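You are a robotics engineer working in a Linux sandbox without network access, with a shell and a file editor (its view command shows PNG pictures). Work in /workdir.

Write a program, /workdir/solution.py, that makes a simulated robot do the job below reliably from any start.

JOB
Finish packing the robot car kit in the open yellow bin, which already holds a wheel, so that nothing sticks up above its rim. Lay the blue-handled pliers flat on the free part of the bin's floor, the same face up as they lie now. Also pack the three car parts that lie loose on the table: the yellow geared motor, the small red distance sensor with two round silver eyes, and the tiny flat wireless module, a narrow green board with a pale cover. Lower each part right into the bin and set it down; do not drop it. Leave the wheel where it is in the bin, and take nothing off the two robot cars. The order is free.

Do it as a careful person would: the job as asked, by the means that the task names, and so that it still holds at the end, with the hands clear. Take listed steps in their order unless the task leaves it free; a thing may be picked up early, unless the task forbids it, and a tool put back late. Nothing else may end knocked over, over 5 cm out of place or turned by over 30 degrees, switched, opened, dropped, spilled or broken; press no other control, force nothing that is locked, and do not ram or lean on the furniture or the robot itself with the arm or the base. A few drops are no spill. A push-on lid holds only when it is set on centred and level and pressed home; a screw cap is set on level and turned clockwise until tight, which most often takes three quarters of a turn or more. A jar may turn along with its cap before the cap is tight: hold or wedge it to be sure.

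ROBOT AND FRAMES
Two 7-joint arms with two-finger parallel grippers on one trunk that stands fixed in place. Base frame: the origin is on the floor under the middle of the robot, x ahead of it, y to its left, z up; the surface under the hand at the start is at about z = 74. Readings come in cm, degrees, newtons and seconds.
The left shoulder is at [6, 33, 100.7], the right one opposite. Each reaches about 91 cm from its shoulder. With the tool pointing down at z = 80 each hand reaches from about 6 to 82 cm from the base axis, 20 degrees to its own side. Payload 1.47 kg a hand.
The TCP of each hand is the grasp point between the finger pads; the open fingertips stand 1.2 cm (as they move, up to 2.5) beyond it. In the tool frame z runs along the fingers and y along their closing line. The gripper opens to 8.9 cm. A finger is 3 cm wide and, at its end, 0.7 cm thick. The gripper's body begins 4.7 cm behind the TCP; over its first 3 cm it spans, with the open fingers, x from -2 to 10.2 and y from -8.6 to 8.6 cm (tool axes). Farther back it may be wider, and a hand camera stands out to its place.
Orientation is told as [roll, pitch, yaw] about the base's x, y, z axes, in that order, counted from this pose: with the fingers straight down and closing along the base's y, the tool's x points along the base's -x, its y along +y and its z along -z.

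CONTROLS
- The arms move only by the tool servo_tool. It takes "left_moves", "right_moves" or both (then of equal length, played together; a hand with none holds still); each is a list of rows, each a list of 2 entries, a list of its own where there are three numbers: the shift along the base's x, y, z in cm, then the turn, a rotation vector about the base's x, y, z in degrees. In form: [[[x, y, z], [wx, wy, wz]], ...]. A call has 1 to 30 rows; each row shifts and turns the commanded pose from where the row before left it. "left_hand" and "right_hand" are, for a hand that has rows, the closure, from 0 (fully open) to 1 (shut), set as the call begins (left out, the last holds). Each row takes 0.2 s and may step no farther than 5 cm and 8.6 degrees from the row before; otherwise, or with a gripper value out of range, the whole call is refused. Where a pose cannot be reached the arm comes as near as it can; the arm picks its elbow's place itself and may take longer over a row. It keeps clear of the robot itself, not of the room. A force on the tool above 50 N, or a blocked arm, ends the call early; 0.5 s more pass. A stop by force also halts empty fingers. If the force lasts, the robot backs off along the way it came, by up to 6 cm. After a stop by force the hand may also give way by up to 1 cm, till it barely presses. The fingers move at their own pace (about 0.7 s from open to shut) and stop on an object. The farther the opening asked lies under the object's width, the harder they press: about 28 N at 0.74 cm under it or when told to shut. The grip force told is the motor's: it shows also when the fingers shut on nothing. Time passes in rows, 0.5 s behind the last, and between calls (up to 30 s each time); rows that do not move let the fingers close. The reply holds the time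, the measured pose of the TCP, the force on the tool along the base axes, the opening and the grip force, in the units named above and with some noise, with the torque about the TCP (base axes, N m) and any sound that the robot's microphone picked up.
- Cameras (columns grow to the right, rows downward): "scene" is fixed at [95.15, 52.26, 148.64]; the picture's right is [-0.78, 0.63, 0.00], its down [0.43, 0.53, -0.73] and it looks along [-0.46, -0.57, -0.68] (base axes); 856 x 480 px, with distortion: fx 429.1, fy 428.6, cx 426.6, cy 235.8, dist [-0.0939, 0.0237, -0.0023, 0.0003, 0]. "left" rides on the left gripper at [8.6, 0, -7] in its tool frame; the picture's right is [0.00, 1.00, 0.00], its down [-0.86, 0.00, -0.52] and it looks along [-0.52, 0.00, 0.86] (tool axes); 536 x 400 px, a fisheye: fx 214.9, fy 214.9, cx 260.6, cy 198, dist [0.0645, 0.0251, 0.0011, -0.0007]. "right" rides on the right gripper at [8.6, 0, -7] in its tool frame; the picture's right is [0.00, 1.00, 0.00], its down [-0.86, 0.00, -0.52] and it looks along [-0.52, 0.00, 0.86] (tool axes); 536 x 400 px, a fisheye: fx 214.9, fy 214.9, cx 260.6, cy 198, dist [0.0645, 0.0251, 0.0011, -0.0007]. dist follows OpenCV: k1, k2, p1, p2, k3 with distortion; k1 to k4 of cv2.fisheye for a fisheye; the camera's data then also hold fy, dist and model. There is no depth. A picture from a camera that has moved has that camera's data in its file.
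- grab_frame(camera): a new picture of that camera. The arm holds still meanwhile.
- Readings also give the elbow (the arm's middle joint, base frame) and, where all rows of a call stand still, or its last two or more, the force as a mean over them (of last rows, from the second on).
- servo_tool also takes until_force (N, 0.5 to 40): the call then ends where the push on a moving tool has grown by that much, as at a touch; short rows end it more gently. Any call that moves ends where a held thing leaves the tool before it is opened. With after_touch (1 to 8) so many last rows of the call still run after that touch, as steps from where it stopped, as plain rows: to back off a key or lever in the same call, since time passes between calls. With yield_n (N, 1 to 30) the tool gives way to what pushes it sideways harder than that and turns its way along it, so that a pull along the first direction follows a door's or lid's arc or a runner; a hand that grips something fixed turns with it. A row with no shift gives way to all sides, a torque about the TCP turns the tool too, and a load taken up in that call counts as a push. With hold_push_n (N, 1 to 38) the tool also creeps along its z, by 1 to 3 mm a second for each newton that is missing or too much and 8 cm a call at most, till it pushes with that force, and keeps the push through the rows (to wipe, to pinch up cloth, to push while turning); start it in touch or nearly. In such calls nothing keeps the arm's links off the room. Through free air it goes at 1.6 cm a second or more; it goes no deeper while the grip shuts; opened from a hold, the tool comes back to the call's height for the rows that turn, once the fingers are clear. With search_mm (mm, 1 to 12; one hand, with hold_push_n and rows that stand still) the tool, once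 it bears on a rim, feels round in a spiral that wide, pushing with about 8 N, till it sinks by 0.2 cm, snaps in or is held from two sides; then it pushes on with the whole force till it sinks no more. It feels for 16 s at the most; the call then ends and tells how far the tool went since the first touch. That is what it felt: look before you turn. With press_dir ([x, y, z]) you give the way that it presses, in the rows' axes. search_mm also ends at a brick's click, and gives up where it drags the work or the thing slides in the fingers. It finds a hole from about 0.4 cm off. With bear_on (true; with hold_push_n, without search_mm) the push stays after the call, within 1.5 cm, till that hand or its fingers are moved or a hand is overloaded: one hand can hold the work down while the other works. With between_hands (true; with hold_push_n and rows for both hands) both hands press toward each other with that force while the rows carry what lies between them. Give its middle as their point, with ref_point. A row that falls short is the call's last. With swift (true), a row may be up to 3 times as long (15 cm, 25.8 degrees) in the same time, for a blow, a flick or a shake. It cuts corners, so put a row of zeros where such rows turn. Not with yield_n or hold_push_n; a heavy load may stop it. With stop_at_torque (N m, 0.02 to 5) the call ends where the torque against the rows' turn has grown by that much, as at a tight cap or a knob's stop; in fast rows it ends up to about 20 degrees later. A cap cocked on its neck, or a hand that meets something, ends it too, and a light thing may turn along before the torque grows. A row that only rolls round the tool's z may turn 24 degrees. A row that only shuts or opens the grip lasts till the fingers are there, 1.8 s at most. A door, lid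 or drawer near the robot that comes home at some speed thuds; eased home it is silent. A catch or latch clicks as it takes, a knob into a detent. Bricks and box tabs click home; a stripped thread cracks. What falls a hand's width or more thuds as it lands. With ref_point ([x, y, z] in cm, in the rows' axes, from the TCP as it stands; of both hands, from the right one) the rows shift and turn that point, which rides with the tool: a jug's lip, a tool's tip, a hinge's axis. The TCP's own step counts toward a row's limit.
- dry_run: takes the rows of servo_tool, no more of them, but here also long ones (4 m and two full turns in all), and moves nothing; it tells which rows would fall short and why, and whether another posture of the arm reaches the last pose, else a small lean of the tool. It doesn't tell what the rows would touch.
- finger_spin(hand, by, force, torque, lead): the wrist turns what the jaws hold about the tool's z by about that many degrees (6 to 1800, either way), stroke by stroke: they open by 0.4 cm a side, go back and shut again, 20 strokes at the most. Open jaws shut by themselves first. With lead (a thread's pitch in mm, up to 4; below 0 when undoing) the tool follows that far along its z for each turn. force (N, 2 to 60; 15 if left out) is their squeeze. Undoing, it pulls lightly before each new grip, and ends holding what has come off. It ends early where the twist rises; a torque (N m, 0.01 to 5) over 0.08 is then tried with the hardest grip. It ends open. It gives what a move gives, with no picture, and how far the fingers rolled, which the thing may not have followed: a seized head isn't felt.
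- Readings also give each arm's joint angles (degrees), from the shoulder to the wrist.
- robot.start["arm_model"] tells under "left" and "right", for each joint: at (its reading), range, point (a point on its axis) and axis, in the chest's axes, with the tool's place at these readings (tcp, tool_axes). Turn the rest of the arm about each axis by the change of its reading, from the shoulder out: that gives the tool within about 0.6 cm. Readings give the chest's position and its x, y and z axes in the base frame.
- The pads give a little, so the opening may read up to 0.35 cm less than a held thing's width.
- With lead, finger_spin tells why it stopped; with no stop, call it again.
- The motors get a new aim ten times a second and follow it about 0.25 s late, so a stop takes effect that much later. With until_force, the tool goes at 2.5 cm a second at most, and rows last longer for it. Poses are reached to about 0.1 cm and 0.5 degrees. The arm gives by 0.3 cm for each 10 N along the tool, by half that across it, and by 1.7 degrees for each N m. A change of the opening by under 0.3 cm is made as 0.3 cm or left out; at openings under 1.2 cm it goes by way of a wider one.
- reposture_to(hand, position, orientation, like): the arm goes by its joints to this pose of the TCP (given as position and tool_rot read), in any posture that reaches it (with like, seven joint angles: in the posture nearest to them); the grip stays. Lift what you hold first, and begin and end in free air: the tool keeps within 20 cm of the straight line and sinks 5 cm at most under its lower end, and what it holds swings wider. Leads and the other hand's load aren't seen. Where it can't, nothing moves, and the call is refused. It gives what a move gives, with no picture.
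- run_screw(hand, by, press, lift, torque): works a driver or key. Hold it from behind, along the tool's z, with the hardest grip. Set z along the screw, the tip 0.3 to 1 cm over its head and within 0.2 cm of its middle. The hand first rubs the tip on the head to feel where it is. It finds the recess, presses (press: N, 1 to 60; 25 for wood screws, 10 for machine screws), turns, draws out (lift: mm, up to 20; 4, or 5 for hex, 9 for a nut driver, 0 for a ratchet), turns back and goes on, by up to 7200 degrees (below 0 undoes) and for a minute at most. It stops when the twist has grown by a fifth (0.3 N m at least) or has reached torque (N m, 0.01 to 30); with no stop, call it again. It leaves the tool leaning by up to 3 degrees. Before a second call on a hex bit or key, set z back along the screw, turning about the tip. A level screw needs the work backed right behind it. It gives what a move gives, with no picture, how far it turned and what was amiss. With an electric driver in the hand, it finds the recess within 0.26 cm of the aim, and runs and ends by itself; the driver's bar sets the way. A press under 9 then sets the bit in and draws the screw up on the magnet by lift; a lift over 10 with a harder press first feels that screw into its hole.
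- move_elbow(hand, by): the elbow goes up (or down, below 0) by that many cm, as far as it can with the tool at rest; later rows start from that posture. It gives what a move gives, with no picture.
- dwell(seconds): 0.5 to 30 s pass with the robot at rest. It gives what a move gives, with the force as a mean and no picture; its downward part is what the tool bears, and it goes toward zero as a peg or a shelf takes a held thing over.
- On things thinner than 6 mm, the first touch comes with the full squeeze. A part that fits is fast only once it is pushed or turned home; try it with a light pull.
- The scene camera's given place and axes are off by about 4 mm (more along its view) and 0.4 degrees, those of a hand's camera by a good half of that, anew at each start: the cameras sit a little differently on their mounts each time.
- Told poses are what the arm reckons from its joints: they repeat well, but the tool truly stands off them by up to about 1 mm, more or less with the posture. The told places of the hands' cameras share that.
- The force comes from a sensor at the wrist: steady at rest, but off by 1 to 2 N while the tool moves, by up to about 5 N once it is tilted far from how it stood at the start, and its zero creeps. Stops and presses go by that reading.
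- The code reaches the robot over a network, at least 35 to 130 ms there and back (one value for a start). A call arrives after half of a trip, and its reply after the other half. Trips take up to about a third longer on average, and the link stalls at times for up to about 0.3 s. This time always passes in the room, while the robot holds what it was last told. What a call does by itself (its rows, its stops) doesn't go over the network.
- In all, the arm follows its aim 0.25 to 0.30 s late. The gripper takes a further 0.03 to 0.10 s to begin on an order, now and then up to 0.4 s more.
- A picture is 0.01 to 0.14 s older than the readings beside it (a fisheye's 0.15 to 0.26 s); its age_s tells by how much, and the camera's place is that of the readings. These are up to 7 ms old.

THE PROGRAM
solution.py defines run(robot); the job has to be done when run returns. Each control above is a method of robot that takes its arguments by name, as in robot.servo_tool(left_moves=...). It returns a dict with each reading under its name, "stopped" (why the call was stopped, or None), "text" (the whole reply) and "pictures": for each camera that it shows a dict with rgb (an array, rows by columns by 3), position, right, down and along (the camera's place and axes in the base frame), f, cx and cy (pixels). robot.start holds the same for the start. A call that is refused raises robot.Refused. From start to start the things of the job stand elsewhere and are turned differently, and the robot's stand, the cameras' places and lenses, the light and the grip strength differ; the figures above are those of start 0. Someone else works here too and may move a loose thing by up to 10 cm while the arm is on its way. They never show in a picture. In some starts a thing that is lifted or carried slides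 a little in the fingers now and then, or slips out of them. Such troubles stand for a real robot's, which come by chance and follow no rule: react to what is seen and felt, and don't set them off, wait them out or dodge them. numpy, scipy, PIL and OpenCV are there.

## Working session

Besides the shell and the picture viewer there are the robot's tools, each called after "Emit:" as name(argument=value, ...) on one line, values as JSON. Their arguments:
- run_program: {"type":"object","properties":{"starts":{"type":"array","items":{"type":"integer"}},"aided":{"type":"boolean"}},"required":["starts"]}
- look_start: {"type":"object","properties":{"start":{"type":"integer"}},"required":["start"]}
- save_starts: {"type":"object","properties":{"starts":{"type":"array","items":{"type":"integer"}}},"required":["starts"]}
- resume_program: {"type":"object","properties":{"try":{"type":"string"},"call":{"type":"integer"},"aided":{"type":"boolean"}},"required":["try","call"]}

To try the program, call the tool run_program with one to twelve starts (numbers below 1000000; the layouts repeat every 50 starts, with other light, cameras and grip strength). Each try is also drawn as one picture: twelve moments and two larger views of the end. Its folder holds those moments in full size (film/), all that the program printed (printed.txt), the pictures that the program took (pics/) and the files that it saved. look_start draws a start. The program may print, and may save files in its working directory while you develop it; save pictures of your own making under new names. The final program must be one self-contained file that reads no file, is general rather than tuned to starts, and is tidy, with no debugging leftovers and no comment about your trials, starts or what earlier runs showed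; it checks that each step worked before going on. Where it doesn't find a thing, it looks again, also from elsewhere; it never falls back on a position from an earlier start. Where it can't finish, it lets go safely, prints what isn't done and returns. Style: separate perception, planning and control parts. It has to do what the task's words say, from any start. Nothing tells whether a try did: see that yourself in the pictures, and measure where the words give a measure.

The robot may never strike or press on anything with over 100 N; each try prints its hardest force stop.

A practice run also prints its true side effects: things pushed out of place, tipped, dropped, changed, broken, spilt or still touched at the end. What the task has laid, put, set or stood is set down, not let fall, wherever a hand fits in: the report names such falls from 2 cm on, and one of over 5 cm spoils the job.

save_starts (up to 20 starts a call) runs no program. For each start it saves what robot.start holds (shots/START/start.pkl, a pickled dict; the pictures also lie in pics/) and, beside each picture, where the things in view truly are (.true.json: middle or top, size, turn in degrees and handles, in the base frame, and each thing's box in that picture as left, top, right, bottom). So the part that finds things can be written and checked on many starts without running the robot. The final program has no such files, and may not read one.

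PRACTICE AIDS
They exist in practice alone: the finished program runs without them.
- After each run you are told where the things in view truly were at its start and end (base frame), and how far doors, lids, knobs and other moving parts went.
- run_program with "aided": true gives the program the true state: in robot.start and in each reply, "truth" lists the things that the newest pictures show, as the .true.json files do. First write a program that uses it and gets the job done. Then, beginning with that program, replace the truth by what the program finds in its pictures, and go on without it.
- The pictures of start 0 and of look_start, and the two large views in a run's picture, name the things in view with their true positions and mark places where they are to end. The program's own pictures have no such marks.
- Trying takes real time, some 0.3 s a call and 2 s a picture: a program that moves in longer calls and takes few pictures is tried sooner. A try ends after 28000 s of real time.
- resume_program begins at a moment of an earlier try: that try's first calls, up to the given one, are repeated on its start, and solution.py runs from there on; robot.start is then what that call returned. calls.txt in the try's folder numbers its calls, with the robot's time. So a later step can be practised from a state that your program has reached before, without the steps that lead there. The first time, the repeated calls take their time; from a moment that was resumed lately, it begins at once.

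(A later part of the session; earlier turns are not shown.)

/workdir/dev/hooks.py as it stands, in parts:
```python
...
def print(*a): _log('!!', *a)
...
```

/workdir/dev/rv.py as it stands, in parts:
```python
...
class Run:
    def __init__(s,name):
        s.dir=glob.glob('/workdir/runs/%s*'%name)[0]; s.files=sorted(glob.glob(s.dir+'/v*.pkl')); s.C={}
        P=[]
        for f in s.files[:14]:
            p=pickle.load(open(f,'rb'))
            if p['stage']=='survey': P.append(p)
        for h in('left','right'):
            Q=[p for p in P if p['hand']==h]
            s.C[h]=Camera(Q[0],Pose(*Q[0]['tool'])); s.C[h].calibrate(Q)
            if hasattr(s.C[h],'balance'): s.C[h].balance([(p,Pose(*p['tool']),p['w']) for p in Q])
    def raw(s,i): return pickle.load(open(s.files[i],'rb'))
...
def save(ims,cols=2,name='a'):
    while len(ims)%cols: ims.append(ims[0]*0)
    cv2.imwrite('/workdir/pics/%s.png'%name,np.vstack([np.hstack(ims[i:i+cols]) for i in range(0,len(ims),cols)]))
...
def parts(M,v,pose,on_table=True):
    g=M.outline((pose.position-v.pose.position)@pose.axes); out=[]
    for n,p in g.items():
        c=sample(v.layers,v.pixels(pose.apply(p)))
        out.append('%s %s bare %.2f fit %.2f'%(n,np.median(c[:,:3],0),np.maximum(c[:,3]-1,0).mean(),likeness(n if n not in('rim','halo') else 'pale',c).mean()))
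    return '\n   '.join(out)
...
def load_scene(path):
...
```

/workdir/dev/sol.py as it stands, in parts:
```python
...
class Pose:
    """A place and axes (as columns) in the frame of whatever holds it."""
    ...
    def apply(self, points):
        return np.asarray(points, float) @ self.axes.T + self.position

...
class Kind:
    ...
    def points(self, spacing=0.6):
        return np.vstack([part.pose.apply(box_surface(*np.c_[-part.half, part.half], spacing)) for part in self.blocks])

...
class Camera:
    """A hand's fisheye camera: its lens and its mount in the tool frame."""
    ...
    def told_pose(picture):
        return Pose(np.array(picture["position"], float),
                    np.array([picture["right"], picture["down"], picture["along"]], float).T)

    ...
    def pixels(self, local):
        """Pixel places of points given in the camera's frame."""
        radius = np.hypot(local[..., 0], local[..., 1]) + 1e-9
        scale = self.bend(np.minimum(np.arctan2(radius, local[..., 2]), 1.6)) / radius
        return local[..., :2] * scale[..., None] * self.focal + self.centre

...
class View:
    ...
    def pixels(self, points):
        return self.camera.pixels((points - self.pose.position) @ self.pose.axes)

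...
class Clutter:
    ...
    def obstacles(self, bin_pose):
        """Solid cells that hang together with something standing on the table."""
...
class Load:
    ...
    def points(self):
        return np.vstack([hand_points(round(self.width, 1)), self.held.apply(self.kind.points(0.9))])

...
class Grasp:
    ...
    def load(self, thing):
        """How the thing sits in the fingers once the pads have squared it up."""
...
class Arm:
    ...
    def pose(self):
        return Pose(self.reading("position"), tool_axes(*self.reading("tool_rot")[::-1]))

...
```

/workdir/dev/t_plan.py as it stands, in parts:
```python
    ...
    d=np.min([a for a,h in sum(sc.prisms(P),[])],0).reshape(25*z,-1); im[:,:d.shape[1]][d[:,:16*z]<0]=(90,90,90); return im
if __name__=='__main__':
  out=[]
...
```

Emit:
run_program(starts=[1,2,3,7,15,18,19], aided=true)

```text
start 1: the program ran to its end; ended at 360 s after 177 calls; force stops 0; side effects: none; picture: runs/017_start1/film.png
truly, at the start (base frame, cm): pliers middle [55.8, 16.2, 74.8], turned 180.0 degrees; parts bin top [31.0, 15.0, 74.4], turned 0.0 degrees; wireless module middle [79.6, 14.2, 74.3], turned 12.0 degrees; parts bin middle [31.0, 15.0, 80.2], turned 0.0 degrees; geared motor middle [37.5, -11.6, 75.1], turned 157.0 degrees; distance sensor middle [61.4, 0.4, 74.9], turned 161.0 degrees; empty tape core middle [48.5, -10.5, 74.9], turned -90.0 degrees; tester plunger middle [52.5, -17.3, 75.9], slid to -0.0 (shut 0.0, open 0.8); insulating tape middle [54.0, -4.0, 74.9], turned -90.0 degrees; spare wheel middle [34.4, 20.5, 75.6], turned -90.0 degrees; battery tester middle [52.5, -21.5, 75.3], turned -90.0 degrees; marker pen middle [48.0, 31.0, 74.9], turned -70.0 degrees; rechargeable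 battery middle [50.5, -34.6, 75.1], turned 0.0 degrees
truly, at the end (base frame, cm): pliers middle [27.3, 13.3, 75.2], turned -85.0 degrees; parts bin top [31.0, 15.0, 74.4], turned 0.0 degrees; wireless module middle [79.6, 14.2, 74.3], turned 12.0 degrees; parts bin middle [31.0, 15.0, 80.2], turned 0.0 degrees; geared motor middle [34.1, 14.2, 75.5], turned 89.0 degrees; distance sensor middle [34.5, 10.5, 75.3], turned 176.0 degrees; sponge middle [38.5, -59.0, 75.6]; cross screwdriver middle [47.5, 48.0, 75.5], turned -78.0 degrees; alkaline battery middle [50.5, -45.4, 75.1], turned 0.0 degrees; rechargeable battery middle [50.5, -40.0, 75.1], turned 0.0 degrees; alkaline battery middle [51.1, -42.7, 75.1], turned 0.0 degrees; blue battery tray middle [50.5, -40.0, 75.1], turned -90.0 degrees; rechargeable battery middle [51.1, -37.3, 75.1], turned 0.0 degrees; spare wheel middle [34.4, 20.5, 75.6], turned -90.0 degrees; rechargeable battery middle [50.5, -34.6, 75.1], turned 0.0 degrees; marker pen middle [48.0, 31.0, 74.9], turned -70.0 degrees
truly, parts that move: tester plunger slides from 0 (shut) to 8 (open) mm: -0 at the start, -0 to -0 on the way, -0 at the end; test wheel turns from 0 (shut) to 360 (open) degrees: -0 at the start, -0 to -0 on the way, -0 at the end; voltage dial turns from 0 (shut) to 270 (open) degrees: 0 at the start, 0 to 0 on the way, 0 at the end; supply switch turns from -12 (shut) to 12 (open) degrees: -12 at the start, -12 to -12 on the way, -12 at the end; station switch turns from -12 (shut) to 12 (open) degrees: -12 at the start, -12 to -12 on the way, -12 at the end; temperature dial turns from 0 (shut) to 270 (open) degrees: 0 at the start, 0 to 0 on the way, 0 at the end; run button slides from 0 (shut) to 2 (open)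 mm: -0 at the start, -0 to -0 on the way, -0 at the end; caster wheel turns from 0 (shut) to 360 (open) degrees: 2.8 at the start, 2.8 to 2.8 on the way, 2.8 at the end

start 2: the program ran to its end; ended at 450 s after 233 calls; force stops 0; side effects: none; picture: runs/017_start2/film.png
truly, at the start (base frame, cm): pliers middle [80.9, 5.7, 74.8], turned -23.0 degrees; parts bin top [51.0, 10.0, 74.4], turned 0.0 degrees; wireless module middle [91.6, 22.0, 74.3], turned -131.0 degrees; parts bin middle [51.0, 10.0, 80.2], turned 0.0 degrees; geared motor middle [54.1, -30.4, 75.1], turned -66.0 degrees; distance sensor middle [82.8, -12.6, 74.9], turned 52.0 degrees; spare wheel middle [54.4, 15.5, 75.6], turned -90.0 degrees; marker pen middle [68.0, 26.0, 74.9], turned -70.0 degrees
truly, at the end (base frame, cm): pliers middle [48.5, 8.4, 75.2], turned 87.0 degrees; parts bin top [51.0, 10.0, 74.4], turned 0.0 degrees; wireless module middle [53.8, 2.3, 74.7], turned 143.0 degrees; parts bin middle [51.0, 10.0, 80.2], turned 0.0 degrees; geared motor middle [54.1, 9.5, 75.5], turned 91.0 degrees; distance sensor middle [54.9, 5.8, 75.3], turned -6.0 degrees
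truly, parts that move: kitchen scale tare button slides from 0 (shut) to 2 (open) mm: -0 at the start, -0 to -0 on the way, -0 at the end; tester plunger slides from 0 (shut) to 8 (open) mm: -0 at the start, -0 to -0 on the way, -0 at the end; test wheel turns from 0 (shut) to 360 (open) degrees: -0 at the start, -0 to -0 on the way, -0 at the end; voltage dial turns from 0 (shut) to 270 (open) degrees: 0 at the start, 0 to 0 on the way, 0 at the end; drive wheel turns from 0 (shut) to 360 (open) degrees: -0 at the start, -0 to -0 on the way, -0 at the end; upload button slides from 0 (shut) to 1 (open) mm: -0 at the start, -0 to -0 on the way, -0 at the end; caster wheel turns from 0 (shut) to 360 (open) degrees: 2.8 at the start, 2.8 to 2.8 on the way, 2.8 at the end

start 3: the program ran to its end; ended at 332 s after 162 calls; force stops 0; side effects: none; picture: runs/017_start3/film.png
truly, at the start (base frame, cm): pliers middle [66.7, 7.2, 74.8], turned -179.0 degrees; parts bin top [46.0, 5.0, 74.4], turned 0.0 degrees; wireless module middle [75.2, 22.2, 74.3], turned -4.0 degrees; parts bin middle [46.0, 5.0, 80.2], turned 0.0 degrees; geared motor middle [57.7, -22.3, 75.1], turned -178.0 degrees; distance sensor middle [83.2, 9.3, 74.9], turned 1.0 degrees; spare wheel middle [49.4, 10.5, 75.6], turned -90.0 degrees; empty tape core middle [63.5, -20.5, 74.9], turned -90.0 degrees
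truly, at the end (base frame, cm): pliers middle [42.5, 3.5, 75.2], turned -83.0 degrees; parts bin top [46.0, 5.0, 74.4], turned 0.0 degrees; wireless module middle [49.5, -2.8, 74.7], turned -164.0 degrees; parts bin middle [46.0, 5.0, 80.2], turned 0.0 degrees; geared motor middle [49.3, 4.7, 75.5], turned 90.0 degrees; distance sensor middle [47.9, 0.7, 75.3], turned 54.0 degrees; kitchen scale tare button middle [42.4, 63.5, 75.9], slid to -0.0 (shut 0.0, open 0.2)
truly, parts that move: kitchen scale tare button slides from 0 (shut) to 2 (open) mm: -0 at the start, -0 to -0 on the way, -0 at the end; tester plunger slides from 0 (shut) to 8 (open) mm: -0 at the start, -0 to -0 on the way, -0 at the end; test wheel turns from 0 (shut) to 360 (open) degrees: -0 at the start, -0 to -0 on the way, -0 at the end; caster wheel turns from 0 (shut) to 360 (open) degrees: 2.8 at the start, 2.8 to 2.8 on the way, 2.8 at the end; drive wheel turns from 0 (shut) to 360 (open) degrees: -0 at the start, -0 to -0 on the way, -0 at the end

start 7: the program ran to its end; ended at 323 s after 168 calls; force stops 0; side effects: none; picture: runs/017_start7/film.png
truly, at the start (base frame, cm): pliers middle [54.6, 12.1, 74.8], turned -1.0 degrees; parts bin top [31.0, 15.0, 74.4], turned 0.0 degrees; wireless module middle [75.8, 18.4, 74.3], turned 10.0 degrees; parts bin middle [31.0, 15.0, 80.2], turned 0.0 degrees; geared motor middle [35.1, -17.1, 75.1], turned -50.0 degrees; distance sensor middle [61.5, -14.4, 74.9], turned -67.0 degrees; spare wheel middle [34.4, 20.5, 75.6], turned -90.0 degrees; empty tape core middle [48.5, -10.5, 74.9], turned -90.0 degrees; tester plunger middle [52.5, -17.3, 75.9], slid to -0.0 (shut 0.0, open 0.8); insulating tape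 middle [54.0, -4.0, 74.9], turned -90.0 degrees; marker pen middle [48.0, 31.0, 74.9], turned -70.0 degrees; battery tester middle [52.5, -21.5, 75.3], turned -90.0 degrees
truly, at the end (base frame, cm): pliers middle [28.7, 14.1, 75.2], turned 85.0 degrees; parts bin top [31.0, 15.0, 74.4], turned 0.0 degrees; wireless module middle [75.8, 18.4, 74.3], turned 10.0 degrees; parts bin middle [31.0, 15.0, 80.2], turned 0.0 degrees; geared motor middle [34.2, 14.1, 75.5], turned 91.0 degrees; distance sensor middle [34.4, 10.4, 75.3], turned -4.0 degrees; sponge middle [38.5, -59.0, 75.6]; cross screwdriver middle [47.5, 48.0, 75.5], turned -78.0 degrees; alkaline battery middle [50.5, -45.4, 75.1], turned 0.0 degrees; rechargeable battery middle [50.5, -40.0, 75.1], turned 0.0 degrees; alkaline battery middle [51.1, -42.7, 75.1], turned 0.0 degrees; blue battery tray middle [50.5, -40.0, 75.1], turned -90.0 degrees; spare wheel middle [34.4, 20.5, 75.6], turned -90.0 degrees; rechargeable battery middle [51.1, -37.3, 75.1], turned 0.0 degrees; marker pen middle [48.0, 31.0, 74.9], turned -70.0 degrees; rechargeable battery middle [50.5, -34.6, 75.1], turned 0.0 degrees
truly, parts that move: tester plunger slides from 0 (shut) to 8 (open) mm: -0 at the start, -0 to -0 on the way, -0 at the end; test wheel turns from 0 (shut) to 360 (open) degrees: -0 at the start, -0 to -0 on the way, -0 at the end; voltage dial turns from 0 (shut) to 270 (open) degrees: 0 at the start, 0 to 0 on the way, 0 at the end; supply switch turns from -12 (shut) to 12 (open) degrees: -12 at the start, -12 to -12 on the way, -12 at the end; station switch turns from -12 (shut) to 12 (open) degrees: -12 at the start, -12 to -12 on the way, -12 at the end; temperature dial turns from 0 (shut)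 to 270 (open) degrees: 0 at the start, 0 to 0 on the way, 0 at the end; kitchen scale tare button slides from 0 (shut) to 2 (open) mm: -0 at the start, -0 to -0 on the way, -0 at the end; drive wheel turns from 0 (shut) to 360 (open) degrees: -0 at the start, -0 to -0 on the way, -0 at the end

start 15: the program ran to its end; ended at 315 s after 156 calls; force stops 0; side effects: none; picture: runs/017_start15/film.png
truly, at the start (base frame, cm): pliers middle [52.2, 9.1, 74.8], turned -49.0 degrees; parts bin top [31.0, 15.0, 74.4], turned 0.0 degrees; wireless module middle [81.4, 11.9, 74.3], turned 153.0 degrees; parts bin middle [31.0, 15.0, 80.2], turned 0.0 degrees; geared motor middle [29.4, -20.4, 75.1], turned -42.0 degrees; distance sensor middle [62.3, -4.3, 74.9], turned 109.0 degrees; empty tape core middle [48.5, -10.5, 74.9], turned -90.0 degrees; spare wheel middle [34.4, 20.5, 75.6], turned -90.0 degrees; tester plunger middle [52.5, -17.3, 75.9], slid to -0.0 (shut 0.0, open 0.8); insulating tape middle [54.0, -4.0, 74.9], turned -90.0 degrees; battery tester middle [52.5, -21.5, 75.3], turned -90.0 degrees; marker pen middle [48.0, 31.0, 74.9], turned -70.0 degrees
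truly, at the end (base frame, cm): pliers middle [27.4, 13.3, 75.2], turned -85.0 degrees; wireless module middle [81.4, 11.9, 74.3], turned 153.0 degrees; parts bin middle [31.0, 15.0, 80.2], turned 0.0 degrees; sponge middle [38.5, -59.0, 75.6]; cross screwdriver middle [47.5, 48.0, 75.5], turned -78.0 degrees; alkaline battery middle [50.5, -45.4, 75.1], turned 0.0 degrees; rechargeable battery middle [50.5, -40.0, 75.1], turned 0.0 degrees; alkaline battery middle [51.1, -42.7, 75.1], turned 0.0 degrees; blue battery tray middle [50.5, -40.0, 75.1], turned -90.0 degrees; rechargeable battery middle [51.1, -37.3, 75.1], turned 0.0 degrees; rechargeable battery middle [50.5, -34.6, 75.1], turned 0.0 degrees; marker pen middle [48.0, 31.0, 74.9], turned -70.0 degrees; kitchen scale tare button middle [27.4, 73.5, 75.9], slid to -0.0 (shut 0.0, open 0.2)
truly, parts that move: tester plunger slides from 0 (shut) to 8 (open) mm: -0 at the start, -0 to -0 on the way, -0 at the end; test wheel turns from 0 (shut) to 360 (open) degrees: -0 at the start, -0 to -0 on the way, -0 at the end; voltage dial turns from 0 (shut) to 270 (open) degrees: 0 at the start, 0 to 0 on the way, 0 at the end; supply switch turns from -12 (shut) to 12 (open) degrees: -12 at the start, -12 to -12 on the way, -12 at the end; station switch turns from -12 (shut) to 12 (open) degrees: -12 at the start, -12 to -12 on the way, -12 at the end; temperature dial turns from 0 (shut) to 270 (open) degrees: 0 at the start, 0 to 0 on the way, 0 at the end; kitchen scale tare button slides from 0 (shut) to 2 (open) mm: -0 at the start, -0 to -0 on the way, -0 at the end; run button slides from 0 (shut) to 2 (open) mm: -0 at the start, -0 to -0 on the way, -0 at the end

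start 18: the program ran to its end; ended at 606 s after 314 calls; force stops 0; side effects: none; picture: runs/017_start18/film.png
truly, at the start (base frame, cm): pliers middle [67.3, 13.3, 74.8], turned 79.0 degrees; parts bin top [46.0, 15.0, 74.4], turned 0.0 degrees; wireless module middle [86.2, 6.6, 74.3], turned -101.0 degrees; parts bin middle [46.0, 15.0, 80.2], turned 0.0 degrees; geared motor middle [43.8, -4.6, 75.1], turned -121.0 degrees; distance sensor middle [78.1, 11.3, 74.9], turned 18.0 degrees; empty tape core middle [63.5, -10.5, 74.9], turned -90.0 degrees; spare wheel middle [49.4, 20.5, 75.6], turned -90.0 degrees
truly, at the end (base frame, cm): pliers middle [42.4, 13.3, 75.2], turned -85.0 degrees; parts bin top [46.0, 15.0, 74.4], turned 0.0 degrees; wireless module middle [48.2, 8.6, 74.7], turned -116.0 degrees; parts bin middle [46.0, 15.0, 80.2], turned 0.0 degrees; geared motor middle [49.2, 14.3, 75.5], turned 99.0 degrees; distance sensor middle [49.7, 10.3, 75.5], turned 2.0 degrees
truly, parts that move: tester plunger slides from 0 (shut) to 8 (open) mm: -0 at the start, -0 to -0 on the way, -0 at the end; test wheel turns from 0 (shut) to 360 (open) degrees: -0 at the start, -0 to -0 on the way, -0 at the end; voltage dial turns from 0 (shut) to 270 (open) degrees: 0 at the start, 0 to 0 on the way, 0 at the end; supply switch turns from -12 (shut) to 12 (open) degrees: -12 at the start, -12 to -12 on the way, -12 at the end; drive wheel turns from 0 (shut) to 360 (open) degrees: -0 at the start, -0 to -0 on the way, -0 at the end; caster wheel turns from 0 (shut) to 360 (open) degrees: 2.8 at the start, 2.8 to 2.8 on the way, 2.8 at the end

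start 19: the program ran to its end; ended at 331 s after 162 calls; force stops 0; side effects: none; picture: runs/017_start19/film.png
truly, at the start (base frame, cm): pliers middle [58.5, 0.3, 74.8], turned 157.0 degrees; parts bin top [41.0, 5.0, 74.4], turned 0.0 degrees; wireless module middle [71.8, 23.2, 74.3], turned -71.0 degrees; parts bin middle [41.0, 5.0, 80.2], turned 0.0 degrees; geared motor middle [41.4, -40.2, 75.1], turned -106.0 degrees; distance sensor middle [73.5, -6.4, 74.9], turned 36.0 degrees; empty tape core middle [58.5, -20.5, 74.9], turned -90.0 degrees; spare wheel middle [44.4, 10.5, 75.6], turned -90.0 degrees; insulating tape middle [64.0, -14.0, 74.9], turned -90.0 degrees; tester plunger middle [62.5, -27.3, 75.9], slid to -0.0 (shut 0.0, open 0.8)
truly, at the end (base frame, cm): pliers middle [38.9, 3.5, 75.2], turned 85.0 degrees; parts bin top [41.0, 5.0, 74.4], turned 0.0 degrees; wireless module middle [44.2, -3.2, 74.7], turned 20.0 degrees; parts bin middle [41.0, 5.0, 80.2], turned 0.0 degrees; geared motor middle [44.0, 4.2, 75.5], turned -91.0 degrees; distance sensor middle [44.4, 0.3, 75.3], turned -5.0 degrees
truly, parts that move: tester plunger slides from 0 (shut) to 8 (open) mm: -0 at the start, -0 to -0 on the way, -0 at the end; kitchen scale tare button slides from 0 (shut) to 2 (open) mm: -0 at the start, -0 to -0 on the way, -0 at the end; test wheel turns from 0 (shut) to 360 (open) degrees: -0 at the start, -0 to -0 on the way, -0 at the end; voltage dial turns from 0 (shut) to 270 (open) degrees: 0 at the start, 0 to 0 on the way, 0 at the end; drive wheel turns from 0 (shut) to 360 (open) degrees: -0 at the start, -0 to -0 on the way, -0 at the end; upload button slides from 0 (shut) to 1 (open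) mm: -0 at the start, -0 to -0 on the way, -0 at the end; caster fork turns from 0 (shut) to 360 (open) degrees: 0 at the start, 0 to 0 on the way, 0 at the end
```

```bash
cd /workdir && dev/lg.sh 017
```

```text
== 017_start1 [358|176]
  plie l w1.44 s0 t10 l0 st0.08 c#12:0.91 low-0.11 ok:None
  gear r w1.83 s0 t0 l0 st0.00 c#16:0.77 <the fingers closed to 0.0 cm in pinch @79> search 0.74 [ 36.86 -17.3 ]
  gear r w1.83 s0 t0 l0 st0.00 c#19:0.76 low0.02 ok:None <there is no room for the hand at it in plan @146>
  dist l w1.6 s0 t10 l0 st0.33 c#29:0.82 low-0.17 ok:None
== 017_start15 [311|154]
  plie l w1.44 s0 t10 l0 st0.08 c#12:0.91 low-0.07 ok:None
  gear r w1.83 s0 t0 l0 st0.00 c#16:0.78 low0.22 ok:None <there is no room for the hand at it in plan @123>
  dist r w1.6 s0 t10 l0 st0.47 c#26:0.77 low-0.11 ok:None
== 017_start18 [602|312]
  plie l w1.44 s0 t10 l0 st0.08 c#12:0.91 low-0.11 ok:None
  gear l w1.83 s0 t10 l0 st0.20 c#16:0.81 low-0.00 ok:None
  wire l w3.8 s0 t40 l0 st2.46 c#26:0.84 <the fingertips did not meet the surface where it should be in pinch @130> search 0.74 [86.19  6.58]
  wire l w3.8 s0 t40 l0 st2.49 c#35:0.82 <the fingertips did not meet the surface where it should be in pinch @175> search 0.74 [86.19  6.54]
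  wire l w3.8 s0 t40 l0 st2.48 c#44:0.84 <the fingertips did not meet the surface where it should be in pinch @219> search 0.75 [86.19  6.57]
  wire l w3.8 s0 t40 l0 st2.48 c#53:0.84 low-0.11 ok:None
  dist l w1.6 s0 t20 l0 st0.32 L1.1 c#57:0.80 low-0.95 ok:None
== 017_start19 [328|160]
  plie r w1.44 s0 t10 l0 st0.08 c#12:0.90 low-0.06 ok:None
  gear r w1.83 s0 t10 l0 st0.26 c#16:0.79 low0.01 ok:None
  wire l w1.6 s0 t10 l0 st0.16 c#20:0.88 low-0.21 ok:None
  dist r w1.6 s0 t10 l0 st0.08 c#24:0.86 low-0.11 ok:None
== 017_start2 [446|231]
  plie l w1.44 s0 t20 l0 st0.32 c#12:0.91 low-0.02 ok:None
  gear r w1.83 s0 t0 l0 st0.00 c#16:0.77 low0.02 ok:None <the tool did not get to its pose in plan @114>
  wire l w1.6 s-30 t50 l0 st4.37 c#25:0.78 <there is no clear way to carry it in carry @133> <there is no clear way to carry it in carry @133> search 0.82 [89.14 21.13]
  wire l w1.6 s0 t40 l0 st1.99 c#34:0.85 low-0.11 ok:None
  dist r w1.6 s0 t30 l0 st0.88 c#38:0.76 low-0.42 ok:None
== 017_start3 [328|160]
  plie l w1.44 s0 t0 l0 st0.00 c#12:0.92 low-0.08 ok:None
  gear r w1.83 s0 t0 l0 st0.53 c#16:0.78 low-0.00 ok:None
  wire l w1.6 s0 t0 l0 st0.00 c#20:0.78 low-0.20 ok:None
  dist l w1.6 s0 t-30 l0 st0.72 c#24:0.74 HELD(#25 w 1.40 err [-0.21 -0.48 -0.03] -1 tilt 14/18) low-0.36 ok:None
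== 017_start7 [319|166]
  plie l w1.44 s0 t10 l0 st0.08 c#12:0.93 low-0.08 ok:None
  gear r w1.83 s0 t0 l0 st0.11 c#16:0.76 low-0.01 ok:None <it is not to be seen in search @136>
  dist r w1.6 s0 t10 l0 st0.36 c#32:0.86 low-0.10 ok:None
```

```bash
cd /workdir/dev && cat > t_see.py <<'EOF'
from rv import *
def crops(name,target,n=6,half=75,z=2):
    R=Run(name); out=[]
    for i in range(len(R.files)):
        p=R.raw(i)
        if p['load'] or p['stage']=='confirm': continue
        c=R.C[p['hand']]; pose=Pose(np.array(p['position']),Camera.told_pose(p).axes)
        q=c.pixels((target-pose.position)@pose.axes); d=np.linalg.norm(target-pose.position)
        if 30<q[0]<500 and 20<q[1]<300: out.append((d,i,q,p))
    out.sort(key=lambda t:t[0]); ims=[]; used=[]
    for d,i,q,p in out:
        if any(np.linalg.norm(np.array(p['position'])-u)<6 for u in used): continue
        used.append(np.array(p['position']))
        im=cv2.copyMakeBorder(p['rgb'][...,::-1],half,half,half,half,0); x,y=q.astype(int)
        im=cv2.resize(im[y:y+2*half,x:x+2*half],None,fx=z,fy=z,interpolation=cv2.INTER_CUBIC)
        cv2.putText(im,'%d %s'%(i,(np.array(p['position'])-target).round().astype(int)),(3,14),0,.45,(255,0,255),1); ims.append(im)
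        if len(ims)==n: break
    while len(ims)<n: ims.append(ims[0]*0)
    return ims
if __name__=='__main__':
    ims=crops('017_start1',np.array([79.6,14.2,74.3]),4)+crops('017_start15',np.array([81.4,11.9,74.3]),4)+crops('017_start7',np.array([75.8,18.4,74.3]),4)
    save(ims,4)
EOF
sed -i "s#s.dir=glob.glob('/workdir/runs/%s\*'%name)\[0\]#s.dir=sorted(glob.glob('/workdir/runs/%s*'%name))[0]#" rv.py; python3 t_see.py
```

```text
(no output)
```

View /workdir/pics/a.png

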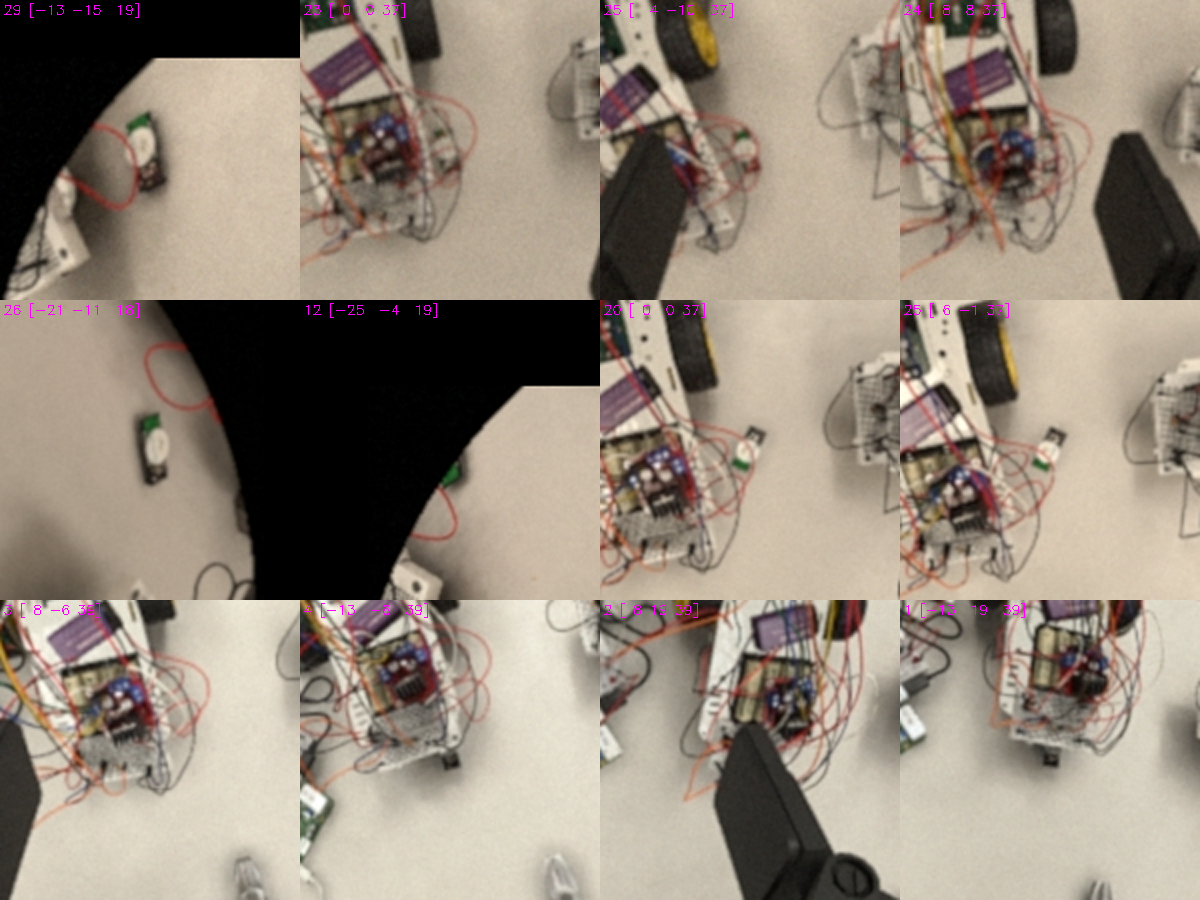

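```bash
cd /workdir; cat dev/base.py | head -70
```

```text
import numpy as np, cv2, pickle, os
from scipy.spatial.transform import Rotation as Rot
R0=np.diag([-1.,1.,-1.])
def rpy2R(rpy): return Rot.from_euler('xyz',rpy,degrees=True).as_matrix()@R0
def R2rpy(R): return Rot.from_matrix(R@R0.T).as_euler('xyz',degrees=True)
class Bot:
    def __init__(s,robot):
        s.r=robot; s.last=robot.start; s.n=0; s.log=[]
    def pose(s,h): return np.array(s.last[h+'_position'],float), rpy2R(s.last[h+'_tool_rot'])
    def rows(s,h,p,R,step=4.5,astep=8):
        p0,Ra=s.pose(h); d=np.array(p)-p0; w=Rot.from_matrix(R@Ra.T).as_rotvec(degrees=True)
        n=int(max(1,np.ceil(np.linalg.norm(d)/step),np.ceil(np.linalg.norm(w)/astep)))
        return [[(d/n).tolist(),(w/n).tolist()]]*n
    def move(s,h,p,rpy=None,R=None,grip=None,step=4.5,astep=8,**kw):
        if R is None: R=rpy2R(rpy) if rpy is not None else s.pose(h)[1]
        rows=s.rows(h,p,R,step,astep)
        while rows:
            a={h+'_moves':rows[:30]}; rows=rows[30:]
            if grip is not None: a[h+'_hand']=grip
            s.last=s.r.servo_tool(**a,**kw)
            if s.last['stopped']: break
        s.show(h,'move %s'%np.round(p,1))
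        return s.last
    def show(s,h,tag=''):
        l=s.last; print(tag,h,'t',l['t'],l[h+'_position'],l[h+'_tool_rot'],'F',l[h+'_force'],'w',l[h+'_grip_width'],l[h+'_grip_force'],'q',l[h+'_joint angles'],l['stopped'],list(l.get('pictures',{})))
    def grip(s,h,w,n=4):
        s.last=s.r.servo_tool(**{h+'_moves':[[[0,0,0],[0,0,0]]]*n,h+'_hand':float(np.clip(1-w/8.9,0,1))}); s.show(h,'grip %.1f'%w)
    def snap(s,c,tag):
        r=s.r.grab_frame(camera=c)
        d=dict(r['pictures'][c]); d['tag']=tag; d['state']={k:v for k,v in s.last.items() if k not in('pictures','text')}; d['truth']=r.get('truth')
        pickle.dump(d,open('snap_%03d_%s_%s.pkl'%(s.n,c,tag),'wb')); s.n+=1
        return r

class Chain:
    def __init__(s,start,h):
        m=start['arm_model'][h]; C=np.array(start['chest axes']).T; o=np.array(start['chest position'])
        s.at=np.radians(m['at']); s.lim=np.radians(m['range']); s.pt=np.array(m['point'])@C.T+o; s.ax=np.array(m['axis'])@C.T
        s.ax/=np.linalg.norm(s.ax,axis=1)[:,None]
        s.tcp=C@np.array(m['tcp'])+o; s.R=Rot.from_matrix(C@np.array(m['tool_axes']).T).as_matrix()
    def fk(s,q):
        M=np.eye(3); t=np.zeros(3); P=np.zeros((7,3)); A=np.zeros((7,3))
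        Rs=Rot.from_rotvec(s.ax*(q-s.at)[:,None]).as_matrix()
        for i in range(7):
            P[i]=M@s.pt[i]+t; A[i]=M@s.ax[i]; M=M@Rs[i]; t=P[i]-M@s.pt[i]
        return M@s.tcp+t, M@s.R, P, A
    def ik(s,p,R,q0=None):
        from scipy.optimize import least_squares
        d=np.array(p)-s.pt[0]; az=np.arctan2(d[1],d[0])*s.ax[0][2]
        best=None
        for q7 in ((-2,0,2) if q0 is None else (None,)):
            q=np.array([az,0.3*1,0,1.6,0,1.2,q7]) if q0 is None else np.array(q0)
            def f(q):
                a,B,_,_=s.fk(q); return np.r_[a-p,20*Rot.from_matrix(B@R.T).as_rotvec(),0.05*q[2]]
            r=least_squares(f,np.clip(q,s.lim[:,0]+.06,s.lim[:,1]-.06),bounds=(s.lim[:,0]+.05,s.lim[:,1]-.05),max_nfev=60)
            if best is None or r.cost<best.cost: best=r
        return best.x,np.linalg.norm(best.fun[:6])
def repo(b,h,p,rpy=None,R=None):
    if R is None: R=rpy2R(rpy)
    if not hasattr(b,'ch'): b.ch={k:Chain(b.r.start,k) for k in('left','right')}
    q,e=b.ch[h].ik(np.array(p,float),R)
    try:
        b.last=b.r.reposture_to(hand=h,position=[float(x) for x in p],orientation=R2rpy(R).tolist(),like=np.degrees(q).tolist())
        b.show(h,'repo %s want %s e %.2f'%(p,np.degrees(q).round(),e))
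    except b.r.Refused as x: print('REFUSED',p,rpy,np.degrees(q).round(),e,x)
Bot.repo=repo
def thing(r,n):
    for t in r.get('truth',[]):
        if t['name']==n and 'centre' in t: return t
def ori(yaw,tilt=0,lean=0): return Rot.from_euler('ZYX',[yaw,tilt,lean],degrees=True).as_matrix()@R0
def tipz(w): return 1.2+np.sqrt(5.5**2-(w/2-.9)**2)-4.2
```

```bash
cd /workdir/dev && python3 - <<'EOF'
import json,glob
for f in sorted(glob.glob('/workdir/shots/1/pics/*scene*.true.json')):
    d=json.load(open(f)); d=d if isinstance(d,list) else d.get('things',d)
    for t in d: print({k:v for k,v in t.items() if k not in('box',)})
EOF
ls /workdir/runs/017_start{1,15,7,2,18}/*.gz
```

```text
{'name': 'pliers', 'centre': [55.8, 16.2, 74.8], 'size': [17.3, 4.0, 1.6], 'yaw': 180.0, 'tilt': 1, 'foot_top_z': [73.8, 75.7], 'handles': [[59.8, 15.4, 74.7]]}
{'name': 'parts bin', 'top': [31.0, 15.0, 74.4], 'size': [13.6, 22.1], 'yaw': 0.0}
{'name': 'wireless module', 'centre': [79.6, 14.2, 74.3], 'size': [4.1, 2.5, 0.5], 'yaw': 12.0, 'tilt': 0, 'foot_top_z': [74.0, 74.5]}
{'name': 'parts bin', 'centre': [31.0, 15.0, 80.2], 'size': [15.0, 23.5, 12.5], 'yaw': 0.0, 'tilt': 0, 'foot_top_z': [74.0, 86.5], 'handles': [[31.0, 3.6, 80.5]]}
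{'name': 'geared motor', 'centre': [37.5, -11.6, 75.1], 'size': [1.8, 6.4, 2.2], 'yaw': 157.0, 'tilt': 0, 'foot_top_z': [74.0, 76.2]}
{'name': 'distance sensor', 'centre': [61.4, 0.4, 74.9], 'size': [4.5, 1.7, 2.1], 'yaw': 161.0, 'tilt': 17, 'foot_top_z': [73.5, 76.2]}
{'name': 'empty tape core', 'centre': [48.5, -10.5, 74.9], 'size': [3.8, 3.8, 1.9], 'yaw': -90.0, 'tilt': 0, 'foot_top_z': [74.0, 75.9]}
{'name': 'tester plunger', 'centre': [52.5, -17.3, 75.9], 'handles': [[52.5, -15.9, 76.0]], 'moves': 'slides', 'axis': [0.0, -1.0, 0.0], 'now': -0.0, 'shut_open': [0.0, 0.8]}
{'name': 'insulating tape', 'centre': [54.0, -4.0, 74.9], 'size': [6.2, 6.2, 1.9], 'yaw': -90.0, 'tilt': 0, 'foot_top_z': [74.0, 75.9]}
{'name': 'spare wheel', 'centre': [34.4, 20.5, 75.6], 'size': [6.6, 6.6, 2.5], 'yaw': -90.0, 'tilt': 0, 'foot_top_z': [74.4, 76.9]}
{'name': 'battery tester', 'centre': [52.5, -21.5, 75.3], 'size': [9.0, 9.0, 2.6], 'yaw': -90.0, 'tilt': 0, 'foot_top_z': [74.0, 76.6]}
{'name': 'marker pen', 'centre': [48.0, 31.0, 74.9], 'size': [13.5, 2.0, 1.8], 'yaw': -70.0, 'tilt': 0, 'foot_top_z': [74.0, 75.8]}
{'name': 'rechargeable battery', 'centre': [50.5, -34.6, 75.1], 'size': [5.0, 1.4, 1.4], 'yaw': 0.0, 'tilt': 0, 'foot_top_z': [74.4, 75.8]}
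/workdir/runs/017_start1/scene079.gz
/workdir/runs/017_start1/scene146.gz
/workdir/runs/017_start15/scene123.gz
/workdir/runs/017_start18/scene130.gz
/workdir/runs/017_start18/scene175.gz
/workdir/runs/017_start18/scene219.gz
/workdir/runs/017_start2/scene114.gz
/workdir/runs/017_start2/scene133.gz
/workdir/runs/017_start7/scene136.gz
```

View /workdir/runs/017_start1/film.png

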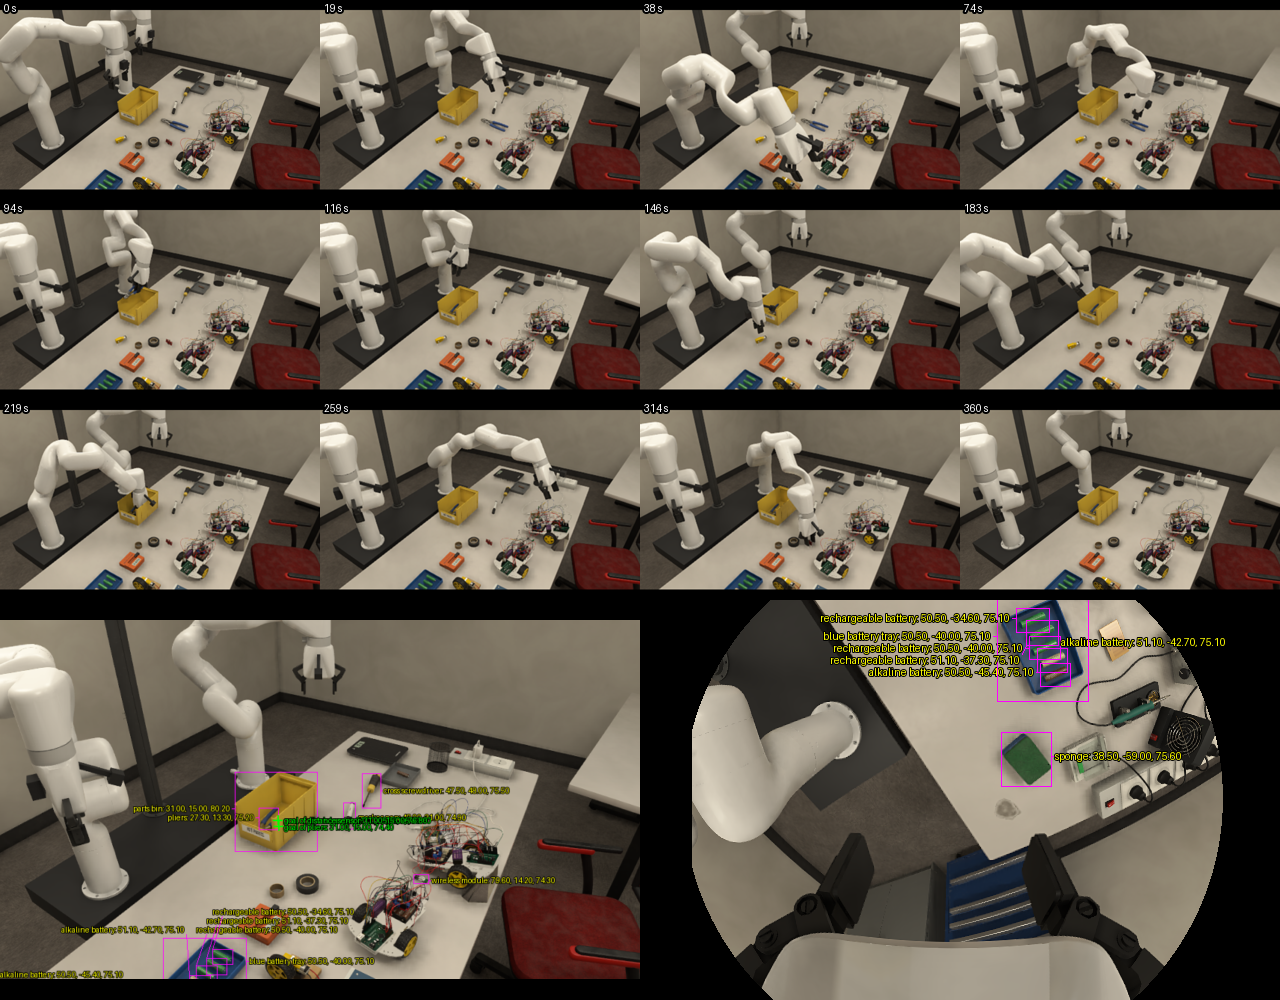

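```bash
cd /workdir/dev && ls ../runs/006*/ | head -20; cat > t_map.py <<'EOF'
from rv import *
def hm(sc,c,half=22,z=7,mark=None):
    cl=sc.clutter; ob=cl.obstacles(sc.bin_pose)
    i0,j0=np.round((c[:2]-cl.LOW[:2])/cl.CELL).astype(int); n=int(half/cl.CELL)
    sub=np.pad(ob,((n,n),(n,n),(0,0)))[i0:i0+2*n,j0:j0+2*n]
    ims=[]
    for lo,hi in((0,2),(3,6),(7,11),(12,22)):
        k=sub[:,:,int(lo*2):int(hi*2)].mean(2)
        im=np.where(k>0,150-150*k,255).astype(np.uint8)[::-1,::-1]
        im=cv2.cvtColor(cv2.resize(im,(300,300),interpolation=cv2.INTER_NEAREST),cv2.COLOR_GRAY2BGR)
        s=300/(2*half)
        for kind,sg in sc.loose.items():
            for p in sg.pose.apply(kind.points(.4)):
                cv2.circle(im,(int(150-(p[1]-c[1])*s),int(150-(p[0]-c[0])*s)),0,(0,160,0),-1)
        cv2.circle(im,(150,150),2,(255,0,255),-1)
        if mark is not None:
            for p in mark:
                if lo<=p[2]-74<hi: cv2.circle(im,(int(150-(p[1]-c[1])*s),int(150-(p[0]-c[0])*s)),0,(0,0,255),-1)
        cv2.putText(im,'z %d-%d'%(lo,hi),(3,14),0,.5,(255,0,0),1); cv2.rectangle(im,(0,0),(299,299),(255,0,0)); ims.append(im)
    return ims
if __name__=='__main__':
    ims=[]
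    for f,c in(('017_start1/scene146.gz',[79.6,14.2]),('017_start15/scene123.gz',[81.4,11.9]),('017_start7/scene136.gz',[75.8,18.4])):
        ims+=hm(load_scene(f)[0],np.array(c))
    save(ims,4)
EOF
python3 t_map.py
```

```text
calls.txt
film
film.png
pics
printed.txt
snap_000_left_a.pkl
snap_001_left_a.pkl
snap_002_left_a.pkl
snap_003_left_a.pkl
snap_004_left_a.pkl
snap_005_left_a.pkl
snap_006_right_a.pkl
snap_007_right_a.pkl
solution.py
```

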